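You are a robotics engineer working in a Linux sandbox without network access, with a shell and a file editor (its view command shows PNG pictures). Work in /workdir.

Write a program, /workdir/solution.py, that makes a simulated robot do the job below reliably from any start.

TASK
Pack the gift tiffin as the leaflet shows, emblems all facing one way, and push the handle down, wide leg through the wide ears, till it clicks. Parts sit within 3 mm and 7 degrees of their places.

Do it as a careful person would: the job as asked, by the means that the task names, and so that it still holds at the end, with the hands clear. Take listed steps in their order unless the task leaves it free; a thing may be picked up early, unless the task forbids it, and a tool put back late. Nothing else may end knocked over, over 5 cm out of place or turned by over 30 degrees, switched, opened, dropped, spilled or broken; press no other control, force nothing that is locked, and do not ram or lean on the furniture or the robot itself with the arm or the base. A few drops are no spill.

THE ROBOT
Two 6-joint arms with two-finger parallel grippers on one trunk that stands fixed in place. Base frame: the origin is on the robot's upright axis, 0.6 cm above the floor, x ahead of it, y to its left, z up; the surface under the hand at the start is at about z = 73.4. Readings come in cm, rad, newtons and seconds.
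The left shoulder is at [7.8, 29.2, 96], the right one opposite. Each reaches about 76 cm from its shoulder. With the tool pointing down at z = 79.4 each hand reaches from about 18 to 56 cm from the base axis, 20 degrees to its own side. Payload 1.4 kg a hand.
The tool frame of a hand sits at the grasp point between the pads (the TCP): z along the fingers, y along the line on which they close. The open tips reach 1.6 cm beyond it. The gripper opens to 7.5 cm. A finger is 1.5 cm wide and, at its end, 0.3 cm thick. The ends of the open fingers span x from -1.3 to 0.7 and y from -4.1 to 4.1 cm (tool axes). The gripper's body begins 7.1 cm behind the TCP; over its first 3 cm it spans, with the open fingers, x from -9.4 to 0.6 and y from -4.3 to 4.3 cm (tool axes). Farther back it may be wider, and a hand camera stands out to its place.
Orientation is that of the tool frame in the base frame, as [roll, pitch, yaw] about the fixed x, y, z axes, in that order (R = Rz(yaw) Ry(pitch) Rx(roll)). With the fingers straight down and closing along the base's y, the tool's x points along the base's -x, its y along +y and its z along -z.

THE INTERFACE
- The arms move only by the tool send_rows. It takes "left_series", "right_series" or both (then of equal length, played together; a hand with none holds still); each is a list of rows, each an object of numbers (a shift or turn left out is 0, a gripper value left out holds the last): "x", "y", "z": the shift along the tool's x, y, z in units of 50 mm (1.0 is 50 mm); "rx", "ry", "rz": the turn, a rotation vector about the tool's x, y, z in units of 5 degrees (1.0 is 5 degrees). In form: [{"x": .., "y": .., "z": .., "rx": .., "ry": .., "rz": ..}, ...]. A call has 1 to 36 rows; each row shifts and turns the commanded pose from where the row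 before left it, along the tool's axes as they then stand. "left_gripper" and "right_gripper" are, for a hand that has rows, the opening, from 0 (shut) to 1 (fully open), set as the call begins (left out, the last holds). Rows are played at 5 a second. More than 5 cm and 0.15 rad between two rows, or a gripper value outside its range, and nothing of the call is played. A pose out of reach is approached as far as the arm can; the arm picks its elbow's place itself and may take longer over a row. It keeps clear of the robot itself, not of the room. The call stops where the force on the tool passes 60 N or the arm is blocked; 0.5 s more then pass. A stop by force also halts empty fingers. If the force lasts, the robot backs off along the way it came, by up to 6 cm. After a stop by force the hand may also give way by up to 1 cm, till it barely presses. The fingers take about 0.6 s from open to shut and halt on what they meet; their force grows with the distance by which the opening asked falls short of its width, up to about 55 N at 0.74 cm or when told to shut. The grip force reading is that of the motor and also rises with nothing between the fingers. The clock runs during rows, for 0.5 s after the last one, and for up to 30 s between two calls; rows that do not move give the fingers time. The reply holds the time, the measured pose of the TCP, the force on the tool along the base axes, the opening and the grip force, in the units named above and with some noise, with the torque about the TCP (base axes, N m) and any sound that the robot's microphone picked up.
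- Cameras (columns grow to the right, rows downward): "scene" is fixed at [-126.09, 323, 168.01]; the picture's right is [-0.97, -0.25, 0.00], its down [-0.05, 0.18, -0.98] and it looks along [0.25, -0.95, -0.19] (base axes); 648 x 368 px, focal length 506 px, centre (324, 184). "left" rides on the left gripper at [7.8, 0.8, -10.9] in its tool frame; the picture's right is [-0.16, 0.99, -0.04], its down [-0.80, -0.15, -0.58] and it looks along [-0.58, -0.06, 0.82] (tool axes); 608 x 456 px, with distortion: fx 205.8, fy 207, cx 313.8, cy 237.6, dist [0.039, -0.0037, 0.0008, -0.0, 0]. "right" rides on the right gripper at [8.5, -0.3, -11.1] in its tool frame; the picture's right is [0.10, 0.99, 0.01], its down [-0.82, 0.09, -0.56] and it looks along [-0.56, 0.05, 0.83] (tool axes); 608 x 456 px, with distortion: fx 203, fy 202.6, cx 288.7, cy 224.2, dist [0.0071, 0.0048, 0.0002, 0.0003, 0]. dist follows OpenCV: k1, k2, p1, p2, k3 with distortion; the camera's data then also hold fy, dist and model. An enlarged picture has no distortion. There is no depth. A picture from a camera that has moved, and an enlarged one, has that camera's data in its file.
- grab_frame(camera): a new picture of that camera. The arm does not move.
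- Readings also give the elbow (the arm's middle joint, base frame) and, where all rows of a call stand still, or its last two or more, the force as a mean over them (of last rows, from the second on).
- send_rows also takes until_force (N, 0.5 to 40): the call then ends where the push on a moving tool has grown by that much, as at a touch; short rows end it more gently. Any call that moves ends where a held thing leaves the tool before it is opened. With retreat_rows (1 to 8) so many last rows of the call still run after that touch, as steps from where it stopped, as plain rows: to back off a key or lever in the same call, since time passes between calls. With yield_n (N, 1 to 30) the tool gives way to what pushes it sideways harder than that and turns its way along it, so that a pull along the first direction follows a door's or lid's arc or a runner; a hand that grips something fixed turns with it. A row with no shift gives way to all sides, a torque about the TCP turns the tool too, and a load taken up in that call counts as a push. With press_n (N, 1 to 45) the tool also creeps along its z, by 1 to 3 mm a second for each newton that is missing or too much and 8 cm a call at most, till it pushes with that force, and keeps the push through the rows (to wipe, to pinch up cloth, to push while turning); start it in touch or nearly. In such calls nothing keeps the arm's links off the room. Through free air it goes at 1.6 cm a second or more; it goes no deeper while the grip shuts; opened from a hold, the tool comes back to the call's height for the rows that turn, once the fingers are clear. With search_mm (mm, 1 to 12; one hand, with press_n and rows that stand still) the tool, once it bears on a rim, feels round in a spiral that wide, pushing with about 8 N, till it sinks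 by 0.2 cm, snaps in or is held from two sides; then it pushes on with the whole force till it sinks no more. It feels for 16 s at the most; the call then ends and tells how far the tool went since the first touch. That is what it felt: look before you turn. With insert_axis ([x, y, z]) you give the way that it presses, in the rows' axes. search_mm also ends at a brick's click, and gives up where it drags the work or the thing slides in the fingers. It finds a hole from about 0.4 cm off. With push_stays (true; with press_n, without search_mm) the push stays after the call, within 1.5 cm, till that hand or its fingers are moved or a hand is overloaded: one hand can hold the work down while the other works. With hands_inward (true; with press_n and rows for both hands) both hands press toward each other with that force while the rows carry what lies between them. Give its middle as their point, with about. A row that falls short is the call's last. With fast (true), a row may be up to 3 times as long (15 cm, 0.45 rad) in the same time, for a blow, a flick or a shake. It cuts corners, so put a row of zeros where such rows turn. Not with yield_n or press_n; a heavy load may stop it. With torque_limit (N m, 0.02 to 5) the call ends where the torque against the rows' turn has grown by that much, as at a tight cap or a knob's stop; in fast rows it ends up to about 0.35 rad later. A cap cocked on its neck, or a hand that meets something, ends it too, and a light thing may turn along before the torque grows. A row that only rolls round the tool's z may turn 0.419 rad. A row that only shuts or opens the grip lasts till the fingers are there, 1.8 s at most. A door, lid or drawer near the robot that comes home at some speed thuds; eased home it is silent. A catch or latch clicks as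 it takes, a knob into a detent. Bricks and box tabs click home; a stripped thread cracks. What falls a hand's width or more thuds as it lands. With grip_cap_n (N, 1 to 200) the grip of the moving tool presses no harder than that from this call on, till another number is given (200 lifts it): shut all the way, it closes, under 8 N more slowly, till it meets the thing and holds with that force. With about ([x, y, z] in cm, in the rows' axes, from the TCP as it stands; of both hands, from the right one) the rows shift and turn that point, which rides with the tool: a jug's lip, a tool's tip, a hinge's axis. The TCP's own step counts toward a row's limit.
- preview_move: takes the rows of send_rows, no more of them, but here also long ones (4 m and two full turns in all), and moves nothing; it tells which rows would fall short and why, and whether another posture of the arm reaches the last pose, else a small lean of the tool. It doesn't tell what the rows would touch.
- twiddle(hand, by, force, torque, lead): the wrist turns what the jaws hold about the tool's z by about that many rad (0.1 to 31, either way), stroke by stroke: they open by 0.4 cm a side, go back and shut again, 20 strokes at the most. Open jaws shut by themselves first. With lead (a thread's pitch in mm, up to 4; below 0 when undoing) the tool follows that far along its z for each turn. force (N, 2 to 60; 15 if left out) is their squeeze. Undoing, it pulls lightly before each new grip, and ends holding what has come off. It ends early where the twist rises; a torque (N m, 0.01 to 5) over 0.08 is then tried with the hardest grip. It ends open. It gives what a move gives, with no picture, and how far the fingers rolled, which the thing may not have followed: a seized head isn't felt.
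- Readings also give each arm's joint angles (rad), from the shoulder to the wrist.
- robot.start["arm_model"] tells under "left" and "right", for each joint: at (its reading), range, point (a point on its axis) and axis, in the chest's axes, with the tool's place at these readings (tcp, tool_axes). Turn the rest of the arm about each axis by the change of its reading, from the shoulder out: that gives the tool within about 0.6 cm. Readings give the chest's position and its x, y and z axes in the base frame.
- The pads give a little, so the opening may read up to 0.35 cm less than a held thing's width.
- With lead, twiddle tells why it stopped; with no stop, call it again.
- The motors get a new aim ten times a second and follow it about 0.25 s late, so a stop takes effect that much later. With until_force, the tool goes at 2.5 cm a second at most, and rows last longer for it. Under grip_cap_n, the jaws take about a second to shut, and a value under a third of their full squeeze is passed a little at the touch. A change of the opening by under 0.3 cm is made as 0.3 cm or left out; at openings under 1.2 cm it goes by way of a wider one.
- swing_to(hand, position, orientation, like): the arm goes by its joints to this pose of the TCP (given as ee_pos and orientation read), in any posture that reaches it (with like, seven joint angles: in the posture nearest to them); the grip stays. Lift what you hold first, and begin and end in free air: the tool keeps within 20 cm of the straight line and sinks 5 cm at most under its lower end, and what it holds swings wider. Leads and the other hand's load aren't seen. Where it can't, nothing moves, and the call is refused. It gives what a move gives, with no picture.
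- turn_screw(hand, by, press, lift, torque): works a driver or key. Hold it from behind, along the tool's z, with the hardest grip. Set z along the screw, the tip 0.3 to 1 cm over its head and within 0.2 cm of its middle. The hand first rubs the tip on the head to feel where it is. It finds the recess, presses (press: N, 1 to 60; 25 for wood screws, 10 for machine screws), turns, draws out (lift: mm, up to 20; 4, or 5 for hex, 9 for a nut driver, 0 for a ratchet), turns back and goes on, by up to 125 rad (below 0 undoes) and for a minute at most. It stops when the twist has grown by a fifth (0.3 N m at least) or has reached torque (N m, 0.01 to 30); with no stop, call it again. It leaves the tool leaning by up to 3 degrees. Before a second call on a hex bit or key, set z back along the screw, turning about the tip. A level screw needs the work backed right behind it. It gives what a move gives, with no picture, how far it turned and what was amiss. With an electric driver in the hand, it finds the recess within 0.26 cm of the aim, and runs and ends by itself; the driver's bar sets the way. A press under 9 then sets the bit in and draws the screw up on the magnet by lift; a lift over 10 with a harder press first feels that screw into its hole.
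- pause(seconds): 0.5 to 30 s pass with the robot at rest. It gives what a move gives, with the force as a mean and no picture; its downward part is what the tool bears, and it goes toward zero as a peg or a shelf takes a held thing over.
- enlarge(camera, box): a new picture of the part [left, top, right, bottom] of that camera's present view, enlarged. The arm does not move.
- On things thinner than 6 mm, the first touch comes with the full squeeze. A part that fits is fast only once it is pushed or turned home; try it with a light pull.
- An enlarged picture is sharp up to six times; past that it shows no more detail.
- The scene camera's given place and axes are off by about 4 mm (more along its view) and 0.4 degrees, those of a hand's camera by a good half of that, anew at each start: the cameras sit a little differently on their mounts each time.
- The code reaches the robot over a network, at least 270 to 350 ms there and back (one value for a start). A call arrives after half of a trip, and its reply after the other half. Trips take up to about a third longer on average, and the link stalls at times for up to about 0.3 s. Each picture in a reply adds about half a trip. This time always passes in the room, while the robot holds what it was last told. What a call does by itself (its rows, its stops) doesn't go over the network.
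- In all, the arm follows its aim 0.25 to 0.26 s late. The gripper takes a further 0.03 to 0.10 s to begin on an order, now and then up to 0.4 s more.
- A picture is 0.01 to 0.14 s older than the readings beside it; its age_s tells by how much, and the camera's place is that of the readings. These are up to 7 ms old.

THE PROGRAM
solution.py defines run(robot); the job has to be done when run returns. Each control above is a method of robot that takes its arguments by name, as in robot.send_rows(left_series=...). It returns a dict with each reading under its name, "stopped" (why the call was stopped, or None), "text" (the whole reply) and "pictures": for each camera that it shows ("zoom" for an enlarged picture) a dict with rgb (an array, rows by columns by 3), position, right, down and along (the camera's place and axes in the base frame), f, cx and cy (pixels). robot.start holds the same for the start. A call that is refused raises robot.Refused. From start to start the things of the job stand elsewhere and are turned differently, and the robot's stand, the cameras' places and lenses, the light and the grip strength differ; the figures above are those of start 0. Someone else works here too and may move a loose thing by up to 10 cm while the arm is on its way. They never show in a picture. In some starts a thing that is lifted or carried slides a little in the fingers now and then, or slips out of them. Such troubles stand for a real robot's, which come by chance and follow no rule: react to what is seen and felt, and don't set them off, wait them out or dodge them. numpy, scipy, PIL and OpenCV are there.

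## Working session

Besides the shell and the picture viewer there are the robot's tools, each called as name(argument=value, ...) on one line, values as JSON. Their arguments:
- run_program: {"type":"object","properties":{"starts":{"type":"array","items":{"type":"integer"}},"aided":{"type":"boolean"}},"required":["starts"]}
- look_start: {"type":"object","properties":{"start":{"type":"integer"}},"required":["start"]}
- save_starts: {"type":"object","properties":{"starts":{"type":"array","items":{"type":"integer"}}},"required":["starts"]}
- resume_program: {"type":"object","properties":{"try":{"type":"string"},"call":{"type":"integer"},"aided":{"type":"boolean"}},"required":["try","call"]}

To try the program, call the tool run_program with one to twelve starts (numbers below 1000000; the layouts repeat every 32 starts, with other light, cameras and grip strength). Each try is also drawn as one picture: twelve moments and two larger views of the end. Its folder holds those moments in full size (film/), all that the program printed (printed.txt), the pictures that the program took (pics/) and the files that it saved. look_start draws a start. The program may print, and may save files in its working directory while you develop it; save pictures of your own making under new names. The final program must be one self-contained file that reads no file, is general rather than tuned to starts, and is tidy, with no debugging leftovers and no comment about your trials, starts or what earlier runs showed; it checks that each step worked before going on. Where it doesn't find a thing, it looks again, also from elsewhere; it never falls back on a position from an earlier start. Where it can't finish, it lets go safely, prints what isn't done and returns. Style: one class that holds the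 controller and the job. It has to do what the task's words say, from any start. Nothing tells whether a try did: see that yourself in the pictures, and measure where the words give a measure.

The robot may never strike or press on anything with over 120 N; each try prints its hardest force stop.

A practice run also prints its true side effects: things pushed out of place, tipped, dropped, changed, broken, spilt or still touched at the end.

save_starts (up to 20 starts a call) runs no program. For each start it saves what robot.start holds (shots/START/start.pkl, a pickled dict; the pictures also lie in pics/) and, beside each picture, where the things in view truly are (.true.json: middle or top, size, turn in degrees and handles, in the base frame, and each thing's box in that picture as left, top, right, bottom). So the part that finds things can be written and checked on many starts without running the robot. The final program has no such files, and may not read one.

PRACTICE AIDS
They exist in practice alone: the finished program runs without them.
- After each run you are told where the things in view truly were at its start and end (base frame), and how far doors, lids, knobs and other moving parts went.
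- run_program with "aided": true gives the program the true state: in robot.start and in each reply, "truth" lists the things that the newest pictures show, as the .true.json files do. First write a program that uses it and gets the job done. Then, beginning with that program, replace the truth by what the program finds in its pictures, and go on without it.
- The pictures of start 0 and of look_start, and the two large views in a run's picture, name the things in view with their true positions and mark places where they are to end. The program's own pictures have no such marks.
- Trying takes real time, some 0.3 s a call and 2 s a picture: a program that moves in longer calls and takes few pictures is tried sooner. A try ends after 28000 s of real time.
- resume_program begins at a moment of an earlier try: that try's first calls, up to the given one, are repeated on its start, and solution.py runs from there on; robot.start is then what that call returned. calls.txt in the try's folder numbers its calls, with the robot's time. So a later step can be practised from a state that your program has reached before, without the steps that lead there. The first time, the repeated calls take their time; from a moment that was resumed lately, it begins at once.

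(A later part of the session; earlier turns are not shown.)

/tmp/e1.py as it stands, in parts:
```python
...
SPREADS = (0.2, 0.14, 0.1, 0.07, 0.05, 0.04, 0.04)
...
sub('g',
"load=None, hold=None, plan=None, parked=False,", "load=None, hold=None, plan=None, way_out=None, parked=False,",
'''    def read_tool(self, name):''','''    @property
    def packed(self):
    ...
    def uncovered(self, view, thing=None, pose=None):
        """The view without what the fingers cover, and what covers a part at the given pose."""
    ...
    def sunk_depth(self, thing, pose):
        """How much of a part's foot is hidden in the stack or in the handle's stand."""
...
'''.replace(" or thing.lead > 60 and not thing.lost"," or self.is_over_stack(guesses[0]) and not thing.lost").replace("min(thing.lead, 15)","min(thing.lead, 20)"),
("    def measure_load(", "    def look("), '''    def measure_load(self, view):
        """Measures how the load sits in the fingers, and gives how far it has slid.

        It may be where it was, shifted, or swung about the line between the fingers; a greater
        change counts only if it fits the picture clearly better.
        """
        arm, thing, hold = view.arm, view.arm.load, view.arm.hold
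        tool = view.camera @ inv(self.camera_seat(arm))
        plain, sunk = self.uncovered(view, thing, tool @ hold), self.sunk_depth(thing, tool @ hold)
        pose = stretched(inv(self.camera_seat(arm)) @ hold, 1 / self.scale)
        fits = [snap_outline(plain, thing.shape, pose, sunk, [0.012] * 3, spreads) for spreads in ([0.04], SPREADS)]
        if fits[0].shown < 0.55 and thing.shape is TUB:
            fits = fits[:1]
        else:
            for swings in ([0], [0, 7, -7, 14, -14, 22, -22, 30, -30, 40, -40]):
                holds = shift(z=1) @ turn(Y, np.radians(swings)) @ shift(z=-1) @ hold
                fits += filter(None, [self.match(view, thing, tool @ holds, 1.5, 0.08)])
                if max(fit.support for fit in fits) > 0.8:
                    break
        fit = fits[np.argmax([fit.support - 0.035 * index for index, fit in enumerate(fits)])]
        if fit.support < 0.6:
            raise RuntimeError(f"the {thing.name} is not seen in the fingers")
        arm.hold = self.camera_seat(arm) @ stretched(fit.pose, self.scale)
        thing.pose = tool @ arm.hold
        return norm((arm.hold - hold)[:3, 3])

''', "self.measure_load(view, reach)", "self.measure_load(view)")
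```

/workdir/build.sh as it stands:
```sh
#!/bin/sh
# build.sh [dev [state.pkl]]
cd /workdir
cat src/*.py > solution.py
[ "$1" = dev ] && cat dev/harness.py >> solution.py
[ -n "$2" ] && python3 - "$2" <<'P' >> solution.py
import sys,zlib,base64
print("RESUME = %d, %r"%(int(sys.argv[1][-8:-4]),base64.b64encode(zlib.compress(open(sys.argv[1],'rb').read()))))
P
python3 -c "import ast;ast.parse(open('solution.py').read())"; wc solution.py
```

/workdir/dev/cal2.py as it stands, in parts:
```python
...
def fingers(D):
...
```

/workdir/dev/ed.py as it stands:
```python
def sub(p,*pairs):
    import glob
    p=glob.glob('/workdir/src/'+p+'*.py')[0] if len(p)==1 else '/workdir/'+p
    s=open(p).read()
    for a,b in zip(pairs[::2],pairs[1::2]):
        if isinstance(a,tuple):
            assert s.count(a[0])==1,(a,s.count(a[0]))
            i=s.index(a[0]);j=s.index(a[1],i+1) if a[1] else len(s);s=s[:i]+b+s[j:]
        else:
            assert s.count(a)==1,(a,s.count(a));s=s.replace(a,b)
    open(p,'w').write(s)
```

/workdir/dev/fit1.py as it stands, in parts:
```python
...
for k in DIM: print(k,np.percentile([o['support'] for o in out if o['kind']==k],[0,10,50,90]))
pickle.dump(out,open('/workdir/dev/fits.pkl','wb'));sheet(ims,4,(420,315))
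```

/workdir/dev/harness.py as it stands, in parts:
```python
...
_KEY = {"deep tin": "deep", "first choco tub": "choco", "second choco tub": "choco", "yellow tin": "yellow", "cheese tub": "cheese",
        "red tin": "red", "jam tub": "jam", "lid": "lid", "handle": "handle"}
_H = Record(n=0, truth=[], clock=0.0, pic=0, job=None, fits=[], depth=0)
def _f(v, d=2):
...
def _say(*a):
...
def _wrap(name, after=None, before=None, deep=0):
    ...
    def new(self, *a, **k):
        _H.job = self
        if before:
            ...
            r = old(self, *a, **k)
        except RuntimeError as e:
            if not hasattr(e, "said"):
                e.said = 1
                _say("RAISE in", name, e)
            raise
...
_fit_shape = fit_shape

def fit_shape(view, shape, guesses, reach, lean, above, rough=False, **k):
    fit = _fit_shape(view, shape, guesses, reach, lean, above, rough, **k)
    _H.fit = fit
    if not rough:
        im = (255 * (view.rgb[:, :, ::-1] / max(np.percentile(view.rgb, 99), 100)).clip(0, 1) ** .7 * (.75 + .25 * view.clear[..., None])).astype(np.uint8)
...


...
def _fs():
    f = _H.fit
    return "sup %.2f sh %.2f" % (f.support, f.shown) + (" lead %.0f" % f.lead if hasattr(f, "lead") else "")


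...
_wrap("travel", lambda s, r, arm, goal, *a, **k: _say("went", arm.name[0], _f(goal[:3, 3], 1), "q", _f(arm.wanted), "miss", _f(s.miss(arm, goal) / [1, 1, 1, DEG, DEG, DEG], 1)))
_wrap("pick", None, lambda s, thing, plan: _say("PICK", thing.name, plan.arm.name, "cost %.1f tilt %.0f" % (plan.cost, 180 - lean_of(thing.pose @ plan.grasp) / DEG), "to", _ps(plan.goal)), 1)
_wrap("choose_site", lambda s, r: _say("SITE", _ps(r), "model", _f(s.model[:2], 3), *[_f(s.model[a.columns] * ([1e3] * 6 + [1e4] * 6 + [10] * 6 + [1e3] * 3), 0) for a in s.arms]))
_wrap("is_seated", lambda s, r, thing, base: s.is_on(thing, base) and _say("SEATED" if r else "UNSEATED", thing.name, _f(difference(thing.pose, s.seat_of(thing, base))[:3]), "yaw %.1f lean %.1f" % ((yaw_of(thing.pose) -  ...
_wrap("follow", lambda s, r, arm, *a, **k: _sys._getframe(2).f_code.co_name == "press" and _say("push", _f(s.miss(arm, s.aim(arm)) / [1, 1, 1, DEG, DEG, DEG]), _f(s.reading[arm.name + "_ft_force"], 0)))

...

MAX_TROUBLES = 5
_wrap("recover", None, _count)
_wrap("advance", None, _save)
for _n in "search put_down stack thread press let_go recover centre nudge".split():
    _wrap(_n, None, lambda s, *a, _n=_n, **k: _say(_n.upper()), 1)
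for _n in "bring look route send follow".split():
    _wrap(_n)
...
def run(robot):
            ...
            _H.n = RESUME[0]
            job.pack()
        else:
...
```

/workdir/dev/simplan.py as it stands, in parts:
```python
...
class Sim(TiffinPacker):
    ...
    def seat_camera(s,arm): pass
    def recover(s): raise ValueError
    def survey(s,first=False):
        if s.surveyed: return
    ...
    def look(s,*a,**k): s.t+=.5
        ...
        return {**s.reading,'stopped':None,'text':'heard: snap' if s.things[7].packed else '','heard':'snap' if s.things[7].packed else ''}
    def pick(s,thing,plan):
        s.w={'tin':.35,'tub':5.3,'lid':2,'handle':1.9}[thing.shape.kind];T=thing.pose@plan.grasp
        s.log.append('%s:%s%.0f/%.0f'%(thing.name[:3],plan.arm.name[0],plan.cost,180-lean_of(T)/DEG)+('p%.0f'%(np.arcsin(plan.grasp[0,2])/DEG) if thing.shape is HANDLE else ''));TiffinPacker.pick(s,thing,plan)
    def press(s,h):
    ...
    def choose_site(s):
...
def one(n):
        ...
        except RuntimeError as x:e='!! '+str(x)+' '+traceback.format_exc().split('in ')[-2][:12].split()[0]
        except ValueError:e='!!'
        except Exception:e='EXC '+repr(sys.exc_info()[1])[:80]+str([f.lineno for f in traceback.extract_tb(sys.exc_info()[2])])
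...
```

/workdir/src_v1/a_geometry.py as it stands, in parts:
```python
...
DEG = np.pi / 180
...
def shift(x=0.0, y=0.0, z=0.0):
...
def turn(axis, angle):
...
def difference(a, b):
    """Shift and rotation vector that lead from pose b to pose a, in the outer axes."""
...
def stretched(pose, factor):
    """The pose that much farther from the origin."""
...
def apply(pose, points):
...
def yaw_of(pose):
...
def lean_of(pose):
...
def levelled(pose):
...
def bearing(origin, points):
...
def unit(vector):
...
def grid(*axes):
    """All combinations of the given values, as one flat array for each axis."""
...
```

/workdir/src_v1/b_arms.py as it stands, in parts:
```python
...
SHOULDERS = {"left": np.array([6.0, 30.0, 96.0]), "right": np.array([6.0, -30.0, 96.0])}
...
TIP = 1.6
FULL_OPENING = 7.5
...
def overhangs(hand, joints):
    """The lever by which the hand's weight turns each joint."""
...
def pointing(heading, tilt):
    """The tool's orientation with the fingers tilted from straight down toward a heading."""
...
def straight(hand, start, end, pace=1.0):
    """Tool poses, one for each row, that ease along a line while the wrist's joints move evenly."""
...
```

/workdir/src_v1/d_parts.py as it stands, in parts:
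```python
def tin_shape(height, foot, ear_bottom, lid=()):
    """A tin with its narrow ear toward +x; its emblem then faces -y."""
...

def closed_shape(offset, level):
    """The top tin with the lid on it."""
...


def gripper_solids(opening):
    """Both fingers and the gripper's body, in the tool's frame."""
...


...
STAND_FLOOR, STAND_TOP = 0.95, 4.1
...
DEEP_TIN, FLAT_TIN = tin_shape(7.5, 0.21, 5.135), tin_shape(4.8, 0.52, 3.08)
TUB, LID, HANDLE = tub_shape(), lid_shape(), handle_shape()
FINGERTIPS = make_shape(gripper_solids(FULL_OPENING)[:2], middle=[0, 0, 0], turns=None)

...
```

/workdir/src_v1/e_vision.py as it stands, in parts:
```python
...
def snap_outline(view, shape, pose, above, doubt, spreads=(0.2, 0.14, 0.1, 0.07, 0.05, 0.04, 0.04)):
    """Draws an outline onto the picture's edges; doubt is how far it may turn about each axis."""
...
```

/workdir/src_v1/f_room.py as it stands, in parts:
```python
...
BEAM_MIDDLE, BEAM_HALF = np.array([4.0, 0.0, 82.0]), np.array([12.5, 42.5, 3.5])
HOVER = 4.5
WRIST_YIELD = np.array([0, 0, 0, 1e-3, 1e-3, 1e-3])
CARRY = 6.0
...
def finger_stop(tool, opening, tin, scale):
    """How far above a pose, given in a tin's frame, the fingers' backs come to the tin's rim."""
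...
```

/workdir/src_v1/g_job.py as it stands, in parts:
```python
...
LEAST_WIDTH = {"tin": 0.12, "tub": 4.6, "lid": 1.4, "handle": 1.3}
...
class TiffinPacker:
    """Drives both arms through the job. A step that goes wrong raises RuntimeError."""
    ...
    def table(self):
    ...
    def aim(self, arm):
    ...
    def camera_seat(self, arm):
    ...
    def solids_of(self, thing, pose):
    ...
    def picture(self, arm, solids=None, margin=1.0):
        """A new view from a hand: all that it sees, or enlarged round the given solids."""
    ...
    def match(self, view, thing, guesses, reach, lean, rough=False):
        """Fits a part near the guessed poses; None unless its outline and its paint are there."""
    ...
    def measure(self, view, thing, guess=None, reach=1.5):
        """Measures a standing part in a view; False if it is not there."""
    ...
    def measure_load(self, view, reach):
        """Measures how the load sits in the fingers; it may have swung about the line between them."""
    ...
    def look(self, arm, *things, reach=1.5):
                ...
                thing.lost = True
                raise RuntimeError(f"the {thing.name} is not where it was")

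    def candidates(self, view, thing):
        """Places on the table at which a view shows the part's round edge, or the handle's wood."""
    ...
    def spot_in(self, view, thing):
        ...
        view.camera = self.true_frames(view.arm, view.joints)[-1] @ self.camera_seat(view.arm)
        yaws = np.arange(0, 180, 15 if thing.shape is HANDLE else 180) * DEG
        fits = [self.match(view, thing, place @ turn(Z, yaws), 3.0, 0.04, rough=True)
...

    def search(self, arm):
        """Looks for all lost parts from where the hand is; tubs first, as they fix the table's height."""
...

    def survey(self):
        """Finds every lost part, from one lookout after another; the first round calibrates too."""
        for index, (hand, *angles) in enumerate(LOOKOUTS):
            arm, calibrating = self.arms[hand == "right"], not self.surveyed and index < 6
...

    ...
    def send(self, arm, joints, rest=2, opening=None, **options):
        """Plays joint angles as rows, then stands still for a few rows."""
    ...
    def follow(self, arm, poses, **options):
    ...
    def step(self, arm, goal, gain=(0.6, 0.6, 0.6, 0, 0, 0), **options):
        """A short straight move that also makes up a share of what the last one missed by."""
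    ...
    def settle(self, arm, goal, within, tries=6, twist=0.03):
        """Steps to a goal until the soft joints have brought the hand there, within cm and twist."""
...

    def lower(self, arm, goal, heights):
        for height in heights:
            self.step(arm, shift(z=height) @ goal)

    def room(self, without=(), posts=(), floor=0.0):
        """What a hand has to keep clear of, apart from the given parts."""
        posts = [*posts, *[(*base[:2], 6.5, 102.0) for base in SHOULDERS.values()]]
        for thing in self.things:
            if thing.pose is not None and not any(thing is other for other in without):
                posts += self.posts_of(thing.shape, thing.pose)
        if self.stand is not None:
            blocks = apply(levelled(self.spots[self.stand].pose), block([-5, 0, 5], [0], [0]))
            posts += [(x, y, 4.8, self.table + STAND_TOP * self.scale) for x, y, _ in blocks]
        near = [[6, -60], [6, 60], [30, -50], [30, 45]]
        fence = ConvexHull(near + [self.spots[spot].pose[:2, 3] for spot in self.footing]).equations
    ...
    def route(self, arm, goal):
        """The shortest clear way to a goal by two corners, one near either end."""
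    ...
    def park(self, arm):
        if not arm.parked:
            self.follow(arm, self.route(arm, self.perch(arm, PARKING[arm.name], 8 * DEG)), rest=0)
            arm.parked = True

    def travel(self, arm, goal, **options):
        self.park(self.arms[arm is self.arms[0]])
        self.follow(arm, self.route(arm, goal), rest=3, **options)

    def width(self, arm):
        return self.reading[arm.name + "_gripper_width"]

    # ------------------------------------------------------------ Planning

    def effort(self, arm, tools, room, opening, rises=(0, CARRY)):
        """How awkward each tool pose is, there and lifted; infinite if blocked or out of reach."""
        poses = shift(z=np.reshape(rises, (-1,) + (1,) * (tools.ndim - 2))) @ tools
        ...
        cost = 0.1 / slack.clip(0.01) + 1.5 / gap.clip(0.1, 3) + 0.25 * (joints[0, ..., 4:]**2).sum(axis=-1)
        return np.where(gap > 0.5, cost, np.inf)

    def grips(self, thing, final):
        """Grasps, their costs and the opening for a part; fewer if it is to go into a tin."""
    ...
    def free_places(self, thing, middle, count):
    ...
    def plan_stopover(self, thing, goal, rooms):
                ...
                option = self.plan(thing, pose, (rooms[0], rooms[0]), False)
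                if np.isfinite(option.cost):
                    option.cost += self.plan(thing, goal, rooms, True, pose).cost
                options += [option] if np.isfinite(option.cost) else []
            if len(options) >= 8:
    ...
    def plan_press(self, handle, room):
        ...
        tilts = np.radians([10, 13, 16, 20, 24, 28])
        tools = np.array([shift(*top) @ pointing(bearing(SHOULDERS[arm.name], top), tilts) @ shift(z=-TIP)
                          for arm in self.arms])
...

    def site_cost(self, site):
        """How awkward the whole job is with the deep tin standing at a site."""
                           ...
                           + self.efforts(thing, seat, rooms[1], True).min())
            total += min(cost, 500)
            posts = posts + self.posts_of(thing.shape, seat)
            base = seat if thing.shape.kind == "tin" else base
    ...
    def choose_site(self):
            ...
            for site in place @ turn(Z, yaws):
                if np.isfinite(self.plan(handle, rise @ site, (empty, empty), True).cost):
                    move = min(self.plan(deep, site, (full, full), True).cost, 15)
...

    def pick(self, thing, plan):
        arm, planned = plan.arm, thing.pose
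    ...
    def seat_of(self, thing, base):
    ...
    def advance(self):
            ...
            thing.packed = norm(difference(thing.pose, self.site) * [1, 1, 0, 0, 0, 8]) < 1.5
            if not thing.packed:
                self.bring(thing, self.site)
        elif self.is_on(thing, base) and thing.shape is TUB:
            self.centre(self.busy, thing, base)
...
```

```bash
cd /workdir/dev && python3 - <<'E'
s=open('/tmp/e1.py').read()
i=s.index('("    def measure_load("');j=s.index('"self.measure_load(view, reach)"')
s=s[:i]+'''("    def measure_load(", "    def look("), \'\'\'    def measure_load(self, view):
        """Measures how the load sits in the fingers.

        It may be where it was, shifted, or swung about the line between the fingers; a greater
        change counts only if it fits the picture clearly better.
        """
        arm, thing, camera = view.arm, view.arm.load, self.camera_seat(view.arm)
        tool = view.camera @ inv(camera)
        plain = self.uncovered(view, thing, tool @ arm.hold)
        sunk = self.sunk_depth(thing, tool @ arm.hold)
        pose = stretched(inv(camera) @ arm.hold, 1 / self.scale)
        fits = [snap_outline(plain, thing.shape, pose, sunk, [0.01] * 3, SPREADS[-1:])]
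        fits[0].pose = pose
        if fits[0].shown > 0.55 and sunk < 1:
            fits.append(snap_outline(plain, thing.shape, pose, sunk, [0.01] * 3))
            for swings in ([0], [0, 7, -7, 14, -14, 22, -22, 30, -30, 40, -40]):
                holds = shift(z=1) @ turn(Y, np.radians(swings)) @ shift(z=-1) @ arm.hold
                fits += filter(None, [self.match(view, thing, tool @ holds, 1.5, 0.08)])
                if max(fit.support for fit in fits) > 0.8:
                    break
        caution = 0.035 if thing.shape is TUB else 0.01
        fit = fits[np.argmax([fit.support - caution * index for index, fit in enumerate(fits)])]
        if fit.support < 0.55 and fit.shown > 0.15:
            raise RuntimeError(f"the {thing.name} is not as it was in the fingers")
        arm.hold = camera @ stretched(fit.pose, self.scale)
        thing.pose = tool @ arm.hold

    def measure_tub(self, view, tub):
        """Measures a tub in the top tin, where the ray to its lid meets the height it must have."""
        seat, height = self.seat_of(tub), TUB.ring[1] * self.scale
        fit = self.match(view, tub, [seat], 2.0, 0.03)
        if fit is None:
            return False
        top = apply(view.camera @ stretched(fit.pose, self.scale), [0, 0, height])[0]
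        ray, excess = top - view.camera[:3, 3], top[2] - seat[2, 3] - height
        tub.pose = shift(*top - ray * excess / ray[2]) @ shift(z=-height)
        return abs(excess) < 1.2

\'\'\', '''+s[j:]
exec(s)
E
cat > /tmp/e2.py <<'E'
import sys;sys.path.insert(0,'/workdir/dev')
from ed import sub
sub('f',"HOVER = 4.5\n","BLOCKED = 100.0\n")
sub('g',
'''        yaws = np.arange(0, 180, 15 if''','''        if not thing.packed:
            thing.rest = STAND_FLOOR if thing.shape is HANDLE else 0.0
        yaws = np.arange(0, 180, 15 if''',
("    def survey(self):", "        for index, (hand"), '''    def inspect(self, thing):
        """Looks for a part on the stack, from above; if it is not there, it counts as lost."""
        top = apply(self.seat_of(thing), [0, 0, thing.shape.height * self.scale])[0]
        top[2] = max(top[2], self.base.pose[2, 3] + self.base.shape.height * self.scale)
        plan = self.plan_view(top, (10 if thing.shape is TUB else 35) * DEG)
        self.travel(plan.arm, plan.tool, opening=FULL_OPENING)
        if thing.shape is TUB:
            view = self.look(plan.arm, self.base)
            thing.lost = not self.measure_tub(view, thing)
        else:
            view = self.picture(plan.arm, self.solids_of(thing, self.seat_of(thing)), 3)
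            thing.rest = None
            thing.lost = not self.measure(view, thing, self.seat_of(thing), 3)

    def survey(self):
        """Finds every lost part, from one lookout after another; the first round calibrates too."""
''',
'''                raise RuntimeError(f"the {thing.name} is not where it was")
''','''                raise RuntimeError(f"the {thing.name} is not where it was")
        return view
''',
("    def lower(self", "    def room("), '''    def lower(self, arm, goal, heights):
        for height in heights:
            self.step(arm, shift(z=height) @ goal)

    def creep(self, arm, offset):
        """Shifts the hand in steps so small that it does not overshoot."""
        start = self.aim(arm)
        for share in np.linspace(0, 1, int(norm(offset) / 0.1) + 2)[1:]:
            self.step(arm, shift(*share * offset) @ start, [0.3] * 3 + [0] * 3)
        for _ in range(8):
            if self.miss(arm, self.aim(arm))[:3] @ unit(offset) > 0.04:
                self.step(arm, self.aim(arm))

''',
'''        self.park(self.arms[arm is self.arms[0]])
        self.follow(arm, self.route(arm, goal), rest=3, **options)
''','''        self.park(self.arms[arm is self.arms[0]])
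        self.busy, arm.way_out = arm, None
        self.follow(arm, self.route(arm, goal), rest=3, **options)
        arm.way_out = goal

    def withdraw(self, arm):
        if arm.way_out is not None:
            self.step(arm, arm.way_out, 0)
            arm.way_out = None
''',
'''        if not arm.parked:
''','''        if not arm.parked:
            arm.way_out = None
''',
'''        """How awkward each tool pose is, there and lifted; infinite if blocked or out of reach."""''',
'''        """How awkward each tool pose is, there and lifted; over BLOCKED if it cannot be taken."""''',
"        return np.where(gap > 0.5, cost, np.inf)\n", '''        return np.where(gap > 0.5, cost, BLOCKED + 20 - 10 * gap - 100 * slack.clip(None, 0.04))

    def easiest(self, tools, costs, room, opening, rises):
        """The arm and the tool pose of least effort; the poses are given for each arm or for both."""
        tools = np.broadcast_to(tools, (2, *np.shape(tools)[-3:]))
        costs = costs + np.array([self.effort(arm, poses, room, opening, rises) + (arm is not self.busy)
                                  for arm, poses in zip(self.arms, tools)])
        side, way = np.unravel_index(costs.argmin(), costs.shape)
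        return Record(cost=costs.min(), arm=self.arms[side], tool=tools[side, way])
''',
'''                if np.isfinite(option.cost):''','''                if option.cost < BLOCKED:''',
'''[option] if np.isfinite(option.cost) else''','''[option] if option.cost < BLOCKED else''',
("        tools = np.array([shift(*top) @ pointing", "    def site_cost"), '''        tools = [shift(*top) @ pointing(bearing(shoulder, top), tilts) @ shift(z=-TIP)
                 for shoulder in SHOULDERS.values()]
        return self.easiest(tools, ((tilts - tilts[0]) / (4 * DEG))**2, room, 1.0, (-1, 2))

    def plan_view(self, point, slant):
        """The best arm and tool pose to see a point past the fingers, that far from straight down."""
        heading, tilt, distance = grid(np.arange(-90, 91, 30) * DEG, np.arange(-15, 45, 5) * DEG, [17, 20, 23, 26])
        sight = np.outer(distance, [-np.sin(17 * DEG), 0, np.cos(17 * DEG)])
        tools = [shift(*point) @ pointing(bearing(SHOULDERS[arm.name], point) + heading, tilt)
                 @ shift(*-(arm.camera[:3, 3] + sight).T) for arm in self.arms]
        costs = ((tilt + 17 * DEG - slant) / (8 * DEG))**2
        return self.easiest(tools, costs, self.room(), FULL_OPENING, (0, -1))

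''',
"            total += min(cost, 500)\n","            total += min(cost, BLOCKED)\n",
"if np.isfinite(self.plan(handle, rise @ site, (empty, empty), True).cost):","if self.plan(handle, rise @ site, (empty, empty), True).cost < BLOCKED:",
("    def pick(self", None), '''    def seat_of(self, thing):
        return levelled(self.base.pose) @ shift(z=thing.level * self.scale)

    def is_over_stack(self, pose):
        return self.base is not None and norm((pose - self.base.pose)[:2, 3]) < 4

    def is_seated(self, thing):
        """Whether a part sits centred, fully down and, if it has ears, in line with the top tin."""
        miss = difference(thing.pose, self.seat_of(thing))
        twist = 0.0 if thing.shape.turns is None else abs(miss[5])
        if thing.shape is TUB:
            return norm(miss[:2]) < 0.2
        if thing.shape is HANDLE:
            return norm(miss[:2]) < 1.2 and miss[2] < 0.7 and twist < 12 * DEG
        return norm(miss[:2]) < 0.35 and miss[2] + 4 * lean_of(thing.pose) < 0.35 and twist < 2.5 * DEG

    def bring(self, thing, goal):
        """Moves a part to its goal, or to a stopover from which it can be taken better."""
        stack = self.packed if self.is_over_stack(thing.pose) else []
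        rooms = self.room([thing, *stack]), self.room([thing, *self.packed])
        plan = self.plan(thing, goal, rooms, True)
        if plan.cost > BLOCKED:
            plan = self.plan_stopover(thing, goal, rooms)
        self.pick(thing, plan, rooms[0])
        self.deliver(plan.arm)

    def pick(self, thing, plan, room):
        arm = plan.arm

        def hover(distance):
            upright = thing.rest not in (None, STAND_FLOOR)
            grasp = (levelled(thing.pose) if upright else thing.pose) @ plan.grasp
            return grasp @ shift(z=-distance) if thing.shape is HANDLE else shift(z=distance) @ grasp

        self.travel(arm, hover(CARRY), opening=plan.opening)
        self.look(arm, thing, reach=2.5)
        moved = norm(difference(hover(CARRY), arm.way_out) * [1, 1, 1, 6, 6, 6])
        if moved > 3 or self.effort(arm, hover(0)[None], room, plan.opening)[0] > BLOCKED:
            raise RuntimeError(f"the {thing.name} stands otherwise than planned for")
        self.step(arm, hover(3.2), 0.8)
        self.look(arm, thing)
        self.settle(arm, hover(2.4), 0.15, tries=4)
        arm.way_out = hover(CARRY)
        self.step(arm, hover(1.0))
        self.settle(arm, hover(0), 0.1, tries=3)
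        self.grip(arm, thing)
        arm.plan, arm.tries, arm.way_out = plan, 0, shift(z=CARRY) @ self.aim(arm)
        self.lower(arm, self.aim(arm), (1.5, 3.5, CARRY) if thing.shape is HANDLE else (2, CARRY))
        self.look(arm)

    def grip(self, arm, thing):
        opening, thing.spot = arm.opening, None
        self.send(arm, [], rest=5, opening=0.0, grip_cap_n=20 if thing.shape is TUB else 200)
        if self.width(arm) < LEAST_WIDTH[thing.shape.kind]:
            self.send(arm, [], opening=opening)
            raise RuntimeError(f"the fingers missed the {thing.name}")
        arm.load, arm.hold, thing.rest = thing, inv(self.tool(arm)) @ thing.pose, None

    def release_opening(self, arm):
        if arm.load.shape is TUB:
            return 5.49 * self.scale + (0.3 if arm.load is self.things[1] else 0.6)
        return self.width(arm) + 1.2

    def let_go(self, arm):
        opening, arm.load = self.release_opening(arm), None
        self.send(arm, [], rest=3, opening=opening)

    def deliver(self, arm):
        """Takes the load where it is meant to go; after several failures, back to the table."""
        arm.tries += 1
        if arm.tries > 3:
            self.set_aside(arm)
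        elif not arm.plan.final or self.base is None:
            self.put_down(arm, arm.plan.goal)
        elif arm.load.shape is HANDLE:
            self.thread(arm)
        else:
            self.stack(arm)

    def best_turn(self, arm, places, room):
        """Of the poses given for the load, the one that suits the arm best; a round load may turn."""
        turns = turn(Z, np.arange(0, 360, 10 if arm.load.shape.turns is None else 360) * DEG)
        poses = (np.reshape(places, (-1, 1, 4, 4)) @ turns).reshape(-1, 4, 4)
        return poses[self.effort(arm, poses @ inv(arm.hold), room, self.width(arm) + 1).argmin()]

    def set_aside(self, arm):
        if arm.load.shape is HANDLE:
            self.put_down(arm, levelled(self.spots[self.stand].pose))
        else:
            places = [place @ turn(Z, np.arange(0, 360, 30) * DEG)
                      for place in self.free_places(arm.load, arm.load.pose[:2, 3], 5)]
            self.put_down(arm, places)

    def put_down(self, arm, places):
        """Sets the load on the table, or the handle in its stand."""
        thing = arm.load
        place = self.best_turn(arm, places, self.room([thing]))
        self.travel(arm, shift(z=CARRY) @ place @ inv(arm.hold))
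        self.look(arm)
        rest, mouth = (STAND_FLOOR, STAND_TOP - 0.3) if thing.shape is HANDLE else (0.0, 1.5)
        goal = shift(z=self.table + rest * self.scale - place[2, 3]) @ place @ inv(arm.hold)
        self.settle(arm, shift(z=mouth) @ goal, 0.15, tries=5)
        self.lower(arm, goal, (0.4, -0.1))
        self.let_go(arm)
        thing.pose, thing.rest = goal @ arm.hold, rest
        self.withdraw(arm)
        self.look(arm, thing)

    def stack(self, arm):
        """Sets the load in or on the top tin, as low as the fingers can go."""
        thing, base = arm.load, self.base
        seat = self.seat_of(thing)
        spin = inv(seat) @ self.best_turn(arm, seat, self.room([thing, *self.packed]))

        def goal(height=0.0):
            return shift(z=height) @ self.seat_of(thing) @ spin @ inv(arm.hold)

        def lowest():
            return max(0.0, finger_stop(inv(base.pose) @ goal(), self.release_opening(arm), base.shape, self.scale))

        mouth = (base.shape.height - thing.level) * self.scale
        self.travel(arm, goal(mouth + 4))
        self.look(arm, base)
        self.settle(arm, goal(mouth + 2), 0.25, twist=0.012)
        self.look(arm, base, reach=0.8)
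        arm.way_out = goal(max(mouth + 2, CARRY))
        if thing.shape is TUB:
            self.lower(arm, goal(), np.arange(lowest() + 0.9, mouth + 1.5, 1.5)[::-1])
            self.look(arm, base, reach=0.8)
            self.settle(arm, goal(max(lowest(), 0.2)), 0.05, tries=9, twist=1)
            if lowest() < 0.1:
                self.step(arm, goal(lowest()))
        else:
            self.settle(arm, goal(mouth + 0.4), 0.08, tries=7, twist=0.012)
            self.lower(arm, goal(), (0.35, -0.05))
        self.let_go(arm)
        thing.pose, base.spot = goal() @ arm.hold, None
        self.step(arm, shift(z=1.5) @ self.aim(arm), 0)
        self.withdraw(arm)
        if thing.shape is not TUB:
            self.look(arm, thing)

    def reach_in(self, plan, outward, opening):
        """Brings the empty fingers to a planned pose in the top tin, along a line, checking by eye."""
        arm, base = plan.arm, self.base
        relative = shift(*-base.pose[:3, 3]) @ plan.tool

        def goal(distance):
            return shift(*base.pose[:3, 3] + distance * outward) @ relative

        if plan.cost > BLOCKED:
            raise RuntimeError(f"no hand gets at the tub in the {base.name}")
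        self.travel(arm, goal(7), opening=opening)
        self.look(arm, base)
        self.settle(arm, goal(3.5), 0.12, tries=4)
        self.look(arm, base, reach=0.8)
        arm.way_out, base.spot = goal(7), None
        self.settle(arm, goal(1.5), 0.1, tries=4)
        self.step(arm, goal(0.6))
        self.settle(arm, goal(0), 0.08, tries=3)

    def slide(self, tub):
        """Takes a tub between the fingers where it stands, and slides it to the middle of its tin."""
        offset, opening = (self.seat_of(tub) - tub.pose)[:3, 3], 5.49 * self.scale + 0.7
        inward = shift(*offset * max(0, 1 - 0.8 / norm(offset)))
        tools = (inward @ tub.pose @ self.grips(tub, True)[0]).reshape(-1, 4, 4)
        stops = np.array([finger_stop(inv(self.base.pose) @ tool, opening, self.base.shape, self.scale)
                          for tool in tools])
        plan = self.easiest(shift(z=stops.clip(0, 0.7)) @ tools, 10 * (stops + 0.5).clip(0),
                            self.room([tub, *self.packed]), opening, (0, 7))
        self.reach_in(plan, np.array([0, 0, 1]), opening)
        arm, tub.pose = plan.arm, shift(*-offset) @ self.seat_of(tub)
        self.grip(arm, tub)
        arm.plan, arm.tries = Record(final=True), 0
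        self.settle(arm, shift(z=0.1) @ self.seat_of(tub) @ inv(arm.hold), 0.05, tries=9, twist=1)
        arm.way_out = shift(z=CARRY) @ self.aim(arm)
        self.let_go(arm)
        self.withdraw(arm)

    def nudge(self, tub):
        """Pushes a tub that is too deep to be gripped to the middle, with the shut fingers' side."""
        offset, lean = (self.seat_of(tub) - tub.pose)[:3, 3], 22 * DEG
        edge = (tub.pose @ turn(Z, bearing(offset, np.zeros(3)))
                @ shift(TUB.ring[0] * self.scale + NUDGE, 0, TUB.height * self.scale - 0.6) @ turn(Y, -lean))
        tools = edge @ pointing(np.radians([90, -90]), 16 * DEG) @ shift(z=-TIP)
        plan = self.easiest(tools, 0, self.room([tub, *self.packed]), 0.0, (0, 7))
        self.reach_in(plan, edge[:3, 2], 0.0)
        start = self.aim(plan.arm)
        self.creep(plan.arm, offset + 0.15 * unit(offset))
        self.creep(plan.arm, (start - self.aim(plan.arm))[:3, 3])
        self.withdraw(plan.arm)

    # ------------------------------------------------------------ The handle

    def push_on(self, arm):
        return self.reading[arm.name + "_ft_force"][2]

    def thread(self, arm):
        """Feeds the handle's legs down through the ears, into the deep tin's sockets."""
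        handle, base = arm.load, self.base

        def goal(height):
            return shift(z=height) @ self.seat_of(handle) @ inv(arm.hold)

        self.clicked = False
        mouth = (FLAT_TIN.height - 0.525 - handle.level) * self.scale
        self.travel(arm, goal(mouth + 3.2))
        self.look(arm, base)
        self.settle(arm, goal(mouth + 1.3), 0.15, twist=0.01)
        self.look(arm, base, reach=0.6)
        self.settle(arm, goal(mouth + 0.4), 0.08, tries=7, twist=0.012)
        arm.way_out, base.spot = goal(mouth + 2), None
        for height in [mouth - 0.3, *np.linspace(mouth - 1, 0, 12), -0.2]:
            self.step(arm, goal(height), (0.4, 0.4, 0.6, 0, 0, 0))
            if self.push_on(arm) > 9:
                break
        if self.miss(arm, goal(0))[2] < -0.8:
            raise RuntimeError("the handle's legs catch on the way down")
        self.let_go(arm)
        arm.way_out = self.aim(arm) @ shift(z=-5)
        self.withdraw(arm)
        self.look(arm, handle)

    def press(self, handle):
        """Pushes the handle straight down, a few newtons more at a time, until it clicks."""
        plan = self.plan_press(handle.pose, self.room([handle]))
        arm = plan.arm
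        self.travel(arm, shift(z=2) @ plan.tool, opening=4.0)
        self.look(arm, handle)
        top = apply(handle.pose, [0, 0, HANDLE.height * self.scale])[0]
        tool = shift(*top - apply(plan.tool, [0, 0, TIP])[0]) @ plan.tool
        self.send(arm, [], rest=4, opening=0.5)
        self.settle(arm, shift(z=0.4) @ tool, 0.08)
        lead, arm.way_out = arm.lead, shift(z=2) @ tool
        for depth in np.arange(0.3, 4.6, 0.3):
            if self.clicked or self.push_on(arm) > 45:
                break
            arm.lead = lead + WRIST_YIELD * overhangs(arm.name, arm.wanted) * max(self.push_on(arm) - 4, 0)
            self.follow(arm, straight(arm.name, self.aim(arm), shift(z=-depth) @ tool))
        arm.lead = lead
        self.withdraw(arm)
        if not self.clicked:
            raise RuntimeError("the handle did not click")

    # ------------------------------------------------------------ The whole job

    def advance(self, thing):
        """Does the next thing that there is to do for a part."""
        if self.surveyed and any(other.lost for other in self.things):
            self.search(self.busy)
        if thing.lost and self.base and not self.base.lost:
            self.inspect(thing)
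        self.survey()
        if self.busy.load:
            self.deliver(self.busy)
        elif self.base is None:
            if self.site is None:
                self.site = self.choose_site()
            thing.packed = norm(difference(thing.pose, self.site) * [1, 1, 0, 0, 0, 8]) < 1.5
            if not thing.packed:
                self.bring(thing, self.site)
        elif not self.is_over_stack(thing.pose):
            self.bring(thing, self.seat_of(thing))
        else:
            if thing.spot is None:
                self.inspect(thing)
            if not thing.lost:
                self.finish(thing)

    def finish(self, thing):
        """Accepts a part on the stack, or else corrects it."""
        base = self.base
        if self.is_seated(thing):
            if thing.shape is HANDLE:
                self.press(thing)
            elif thing.shape is LID:
                base.shape = CLOSED_TIN
            thing.packed, thing.rest, thing.spot = True, base.rest + thing.level, None
        elif thing is self.things[1]:
            self.nudge(thing)
        elif thing.shape is TUB:
            self.slide(thing)
        else:
            self.bring(thing, self.seat_of(thing))

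    def recover(self):
        """After trouble: backs off, and notes whether the load is gone."""
        arm = self.busy
        if arm.load:
            self.send(arm, [], rest=4)
            if self.width(arm) < LEAST_WIDTH[arm.load.shape.kind]:
                arm.load.lost, arm.load = True, None
        self.withdraw(arm)
        if self.base is None and arm.load is None:
            self.site = None

    def attempt(self, action, *arguments):
        try:
            action(*arguments)
            return True
        except (RuntimeError, ValueError, cv2.error, self.robot.Refused) as trouble:
            print("Trouble:", trouble)
            return False

    def pack(self):
        for arm in self.arms:
            self.seat_camera(arm)
        for thing in self.things:
            for _ in range(14):
                if not thing.packed and not self.attempt(self.advance, thing):
                    self.attempt(self.recover)
            if not thing.packed:
                break
        for _ in range(3):
            if self.busy.load and not self.attempt(self.set_aside, self.busy):
                self.attempt(self.recover)
        for arm in self.arms:
            self.attempt(self.park, arm)
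        left = [thing.name for thing in self.things if not thing.packed]
        print("Not done: " + ", ".join(left) if left else "The tiffin is packed.")


NUDGE = 0.75


def run(robot):
    TiffinPacker(robot).pack()
''',"way_out=None, parked","tries=0, way_out=None, parked")
sub('d',("def closed_shape","def gripper_solids"),"", "FINGERTIPS =","CLOSED_TIN = tin_shape(4.8, 0.52, 3.08, [corners + [0, 0, 4.26] for corners in LID.solids[:2]])\nFINGERTIPS =")
sub('dev/harness.py',
"def fit_shape(view, shape, guesses, reach, lean, above, rough=False, **k):\n    fit = _fit_shape(view, shape, guesses, reach, lean, above, rough, **k)","def fit_shape(view, shape, guesses, reach, lean, above, halves=(0,), **k):\n    fit = _fit_shape(view, shape, guesses, reach, lean, above, halves, **k)",
"    if not rough:","    if halves:",
'''(" lead %.0f" % f.lead if hasattr(f, "lead") else "")''','''(" lead %.0f" % (f.merit - f.rival.merit) if hasattr(f, "rival") else "")''',
"lambda s, thing, plan: _say(\"PICK\"","lambda s, thing, plan, room: _say(\"PICK\"",
('_wrap("is_seated"','_wrap("follow", lambda'),'''def _rel(s, thing):
    t = [[t for t in _H.truth if _KEY[x.name] in t["name"] and "stand" not in t["name"]] for x in (thing, s.base)]
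    if not all(t):
        return ""
    a = min(t[0], key=lambda t: norm(t["centre"] - apply(thing.pose, [0, 0, thing.shape.height / 2])[0]))
    return "TRUE" + _f(np.subtract(a["centre"], t[1][0]["centre"])[:2], 1) + " dz%.1f y%.0f t%s" % (a["foot_top_z"][0] - t[1][0]["foot_top_z"][0] - thing.level * s.scale, a["yaw"] - t[1][0]["yaw"], a["tilt"])


_wrap("is_seated", lambda s, r, thing: _say("SEATED" if r else "UNSEATED", thing.name, _f(difference(thing.pose, s.seat_of(thing))[:3]), "yaw %.1f lean %.1f" % ((yaw_of(thing.pose) - yaw_of(s.base.pose)) / DEG, lean_of(thing.pose) / DEG), _rel(s, thing)))
''',
"        except RuntimeError as e:","        except Exception as e:",
'''_say("RAISE in", name, e)''','''_say("RAISE in", name, e, "" if isinstance(e, RuntimeError) else _tb.format_exc())''',
"centre nudge","inspect slide nudge set_aside",
'"bring look route send follow"','"bring look route send follow advance"',
"            job.pack()","            job.seat_camera = lambda arm: None\n            job.pack()",
"MAX_TROUBLES = 5","MAX_TROUBLES = 8")
sub('dev/simplan.py',"def pick(s,thing,plan):","def pick(s,thing,plan,room):","TiffinPacker.pick(s,thing,plan)","TiffinPacker.pick(s,thing,plan,room)",
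"    def recover(s): raise ValueError\n","    def recover(s): raise ZeroDivisionError\n    def measure_tub(s,*a): return True\n    def measure(s,*a): return True\n    def picture(s,*a): pass\n    def plan_view(s,*a):\n        p=TiffinPacker.plan_view(s,*a);t=180-lean_of(p.tool)/DEG\n        if p.cost>5 and a[1]<.3: s.log.append('V%.0f/%.0f'%(p.cost,t))\n        return p\n","except ValueError:e","except ZeroDivisionError:e")
E
python3 /tmp/e2.py && cd /workdir && ./build.sh dev && cd dev && export OMP_NUM_THREADS=1 OPENBLAS_NUM_THREADS=1 && python3 simplan.py "range(32,64)" > /tmp/sim.txt; cut -c1-260 /tmp/sim.txt
```

```text
 1808 10874 91770 solution.py
32 505s 15c (42,13,-145) dee:l2/20 fir:r5/20 fir:l2/14 sec:r2/28 yel:l4/20 che:l2/28 red:l2/20 jam:l2/20 lid:l2/20 han:l3/60p-0 Pl10 
33 521s 16c (34,11,-64) dee:l1/20 fir:l2/14 sec:l2/20 yel:l2/20 che:r2/20 red:l4/20 jam:l8/45 jam:l2/20 lid:l2/20 han:r2/50p-0 Pl10 
34 478s 14c (35,4,170) dee:l1/20 fir:r2/14 sec:l2/20 yel:l2/20 che:l3/12 red:l2/20 jam:l3/12 lid:l2/20 han:l3/50p-0 Pl10 
35 459s 13c (38,11,-68) dee:l2/20 fir:l2/14 sec:l2/28 yel:l1/20 che:l2/20 red:l4/20 jam:l2/20 lid:l2/20 han:r3/50p-0 Pl10 
36 440s 12c (37,39,-104) dee:l2/20 fir:l2/14 sec:l2/20 yel:l3/10 che:l2/20 red:l2/20 jam:l2/28 lid:l2/20 han:l4/60p-0 Pl10 
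37 538s 19c (34,16,-87) dee:l3/10 fir:r5/20 fir:l2/14 sec:r2/28 yel:l2/20 che:r2/28 red:l2/20 jam:l2/12 lid:l2/20 han:l3/60p0 Pl10 
38 540s 16c (44,13,-114) dee:l2/20 fir:l2/14 sec:r3/28 yel:l2/20 che:l2/28 red:l2/20 jam:r6/38 jam:l2/20 lid:l2/20 han:l2/50p0 Pl10 
39 488s 19c (28,14,-57) fir:l2/14 sec:l9/51 sec:l2/20 yel:l3/20 che:r2/20 red:l1/20 jam:l2/20 lid:l4/10 han:r2/50p-0 Pl10 
40 500s 17c (43,11,-147) dee:l1/20 fir:r6/38 fir:l2/14 sec:l2/28 yel:l2/20 che:l2/20 red:l3/10 jam:l2/20 lid:l2/20 han:l5/70p-0 Pl10 
41 502s 14c (47,22,-131) dee:l2/20 fir:l2/14 sec:r5/20 sec:l2/20 yel:l3/20 che:l2/20 red:l2/20 jam:l2/28 lid:l2/20 han:l5/70p-0 Pl10 
42 573s 15c (38,22,-62) dee:l2/20 fir:r4/20 fir:l2/14 sec:l2/20 yel:l2/20 che:l2/28 red:l3/20 jam:r4/20 jam:l2/20 lid:l2/20 han:r5/70p-0 Pl10 
43 508s 16c (35,-10,-114) dee:l4/20 fir:r2/14 sec:r2/20 yel:r2/20 che:r2/20 red:l2/32 jam:r6/38 jam:r2/20 lid:l2/30 han:r2/50p-0 Pr10 
44 492s 16c (33,0,12) dee:l2/20 fir:l2/14 sec:r2/20 yel:l2/20 che:l3/28 red:l2/10 jam:l2/28 lid:l2/20 han:r2/50p0 Pr10 
45 399s 15c (40,30,-75) fir:l2/14 sec:l2/20 yel:l2/20 che:l2/20 red:l2/20 jam:l2/20 lid:l2/20 han:l3/50p0 Pl10 
46 492s 16c (45,23,-130) dee:l3/10 fir:l6/0 fir:l2/14 sec:l2/20 yel:l2/20 che:l2/20 red:l2/20 jam:l2/20 lid:l2/20 han:l2/50p-0 Pl10 
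47 471s 14c (38,39,-44) dee:l2/20 fir:l2/14 sec:l2/20 yel:l3/10 che:l6/38 che:l2/20 red:l2/20 jam:l2/20 lid:l2/20 han:l2/50p0 Pl10 
48 485s 14c (44,27,-65) dee:l3/20 fir:l2/14 sec:l6/38 sec:l2/20 yel:l2/20 che:l2/28 red:l2/20 jam:l2/20 lid:l2/20 han:l2/50p0 Pl10 
49 473s 18c (28,5,-139) dee:l2/10 fir:l2/14 sec:r2/20 yel:l2/20 che:l2/20 red:l2/10 jam:l2/20 lid:l2/20 han:l2/50p0 Pl10 
50 508s 14c (41,28,-63) dee:l4/44 fir:l3/14 sec:l2/28 yel:l3/10 che:l2/28 red:l4/20 jam:r4/20 jam:l2/20 lid:l2/20 han:l2/50p0 Pl10 
51 540s 15c (37,2,-14) dee:r2/20 fir:r2/14 sec:l2/20 yel:l2/20 che:r2/28 red:l4/0 jam:r2/20 lid:l2/30 han:r2/50p0 Pl10 
52 492s 12c (36,2,-43) dee:l1/20 fir:l2/14 sec:r2/20 yel:l2/20 che:r2/20 red:l2/20 jam:l2/28 lid:l2/20 han:r3/50p-0 Pr13 
53 472s 16c (38,5,-47) fir:l2/14 sec:l2/20 yel:l2/20 che:l2/28 red:l4/20 jam:r2/20 lid:l2/20 han:r3/50p-0 Pl10 
54 415s 14c (45,23,-130) fir:l2/14 sec:l2/20 yel:l2/20 che:l2/20 red:l2/20 jam:l2/20 lid:l2/20 han:l3/50p-0 Pl10 
55 539s 16c (37,13,-36) dee:l1/20 fir:l6/38 fir:l2/14 sec:r2/28 yel:l3/10 che:l2/20 red:l1/20 jam:r2/28 lid:l2/20 han:r2/50p-0 Pl10 
56 453s 13c (30,25,-24) dee:l5/32 fir:l2/14 sec:l2/20 yel:l2/20 che:l3/28 red:l2/20 jam:l2/20 lid:l2/10 han:r3/50p-0 Pl10 
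57 467s 12c (45,29,-63) dee:l2/20 fir:l2/14 sec:l2/20 yel:l4/20 che:l2/28 red:l2/20 jam:l2/20 lid:l2/20 han:l2/50p0 Pl10 
58 498s 11c (40,17,-66) dee:l3/20 fir:l2/14 sec:l2/20 yel:l2/20 che:l2/20 red:l2/20 jam:l2/20 lid:l2/20 han:r3/60p-0 Pl10 
59 587s 14c (41,5,-96) dee:r2/32 fir:r2/14 sec:r2/20 yel:l8/54 che:r6/38 che:r2/20 red:l2/20 jam:r2/28 lid:r2/30 han:r6/61p-12 Pl10 
60 469s 14c (30,9,-131) dee:l2/20 fir:l2/14 sec:l2/20 yel:l2/20 che:l2/20 red:l2/20 jam:r2/20 lid:l2/20 han:l2/50p0 Pl10 
61 434s 11c (29,45,-17) dee:l2/10 fir:l2/14 sec:l2/20 yel:l1/20 che:l2/20 red:l2/20 jam:l2/20 lid:l2/20 han:l3/60p0 Pl10 
62 482s 14c (36,13,-35) dee:l1/20 fir:l2/14 sec:r2/28 yel:l1/20 che:l2/20 red:l2/20 jam:l2/28 lid:l2/20 han:r2/50p-0 Pl10 
63 453s 14c (42,20,-71) fir:l2/14 sec:l2/20 yel:l3/10 che:l2/20 red:l2/20 jam:r5/20 jam:l2/20 lid:l2/20 han:l2/50p0 Pl10 
```

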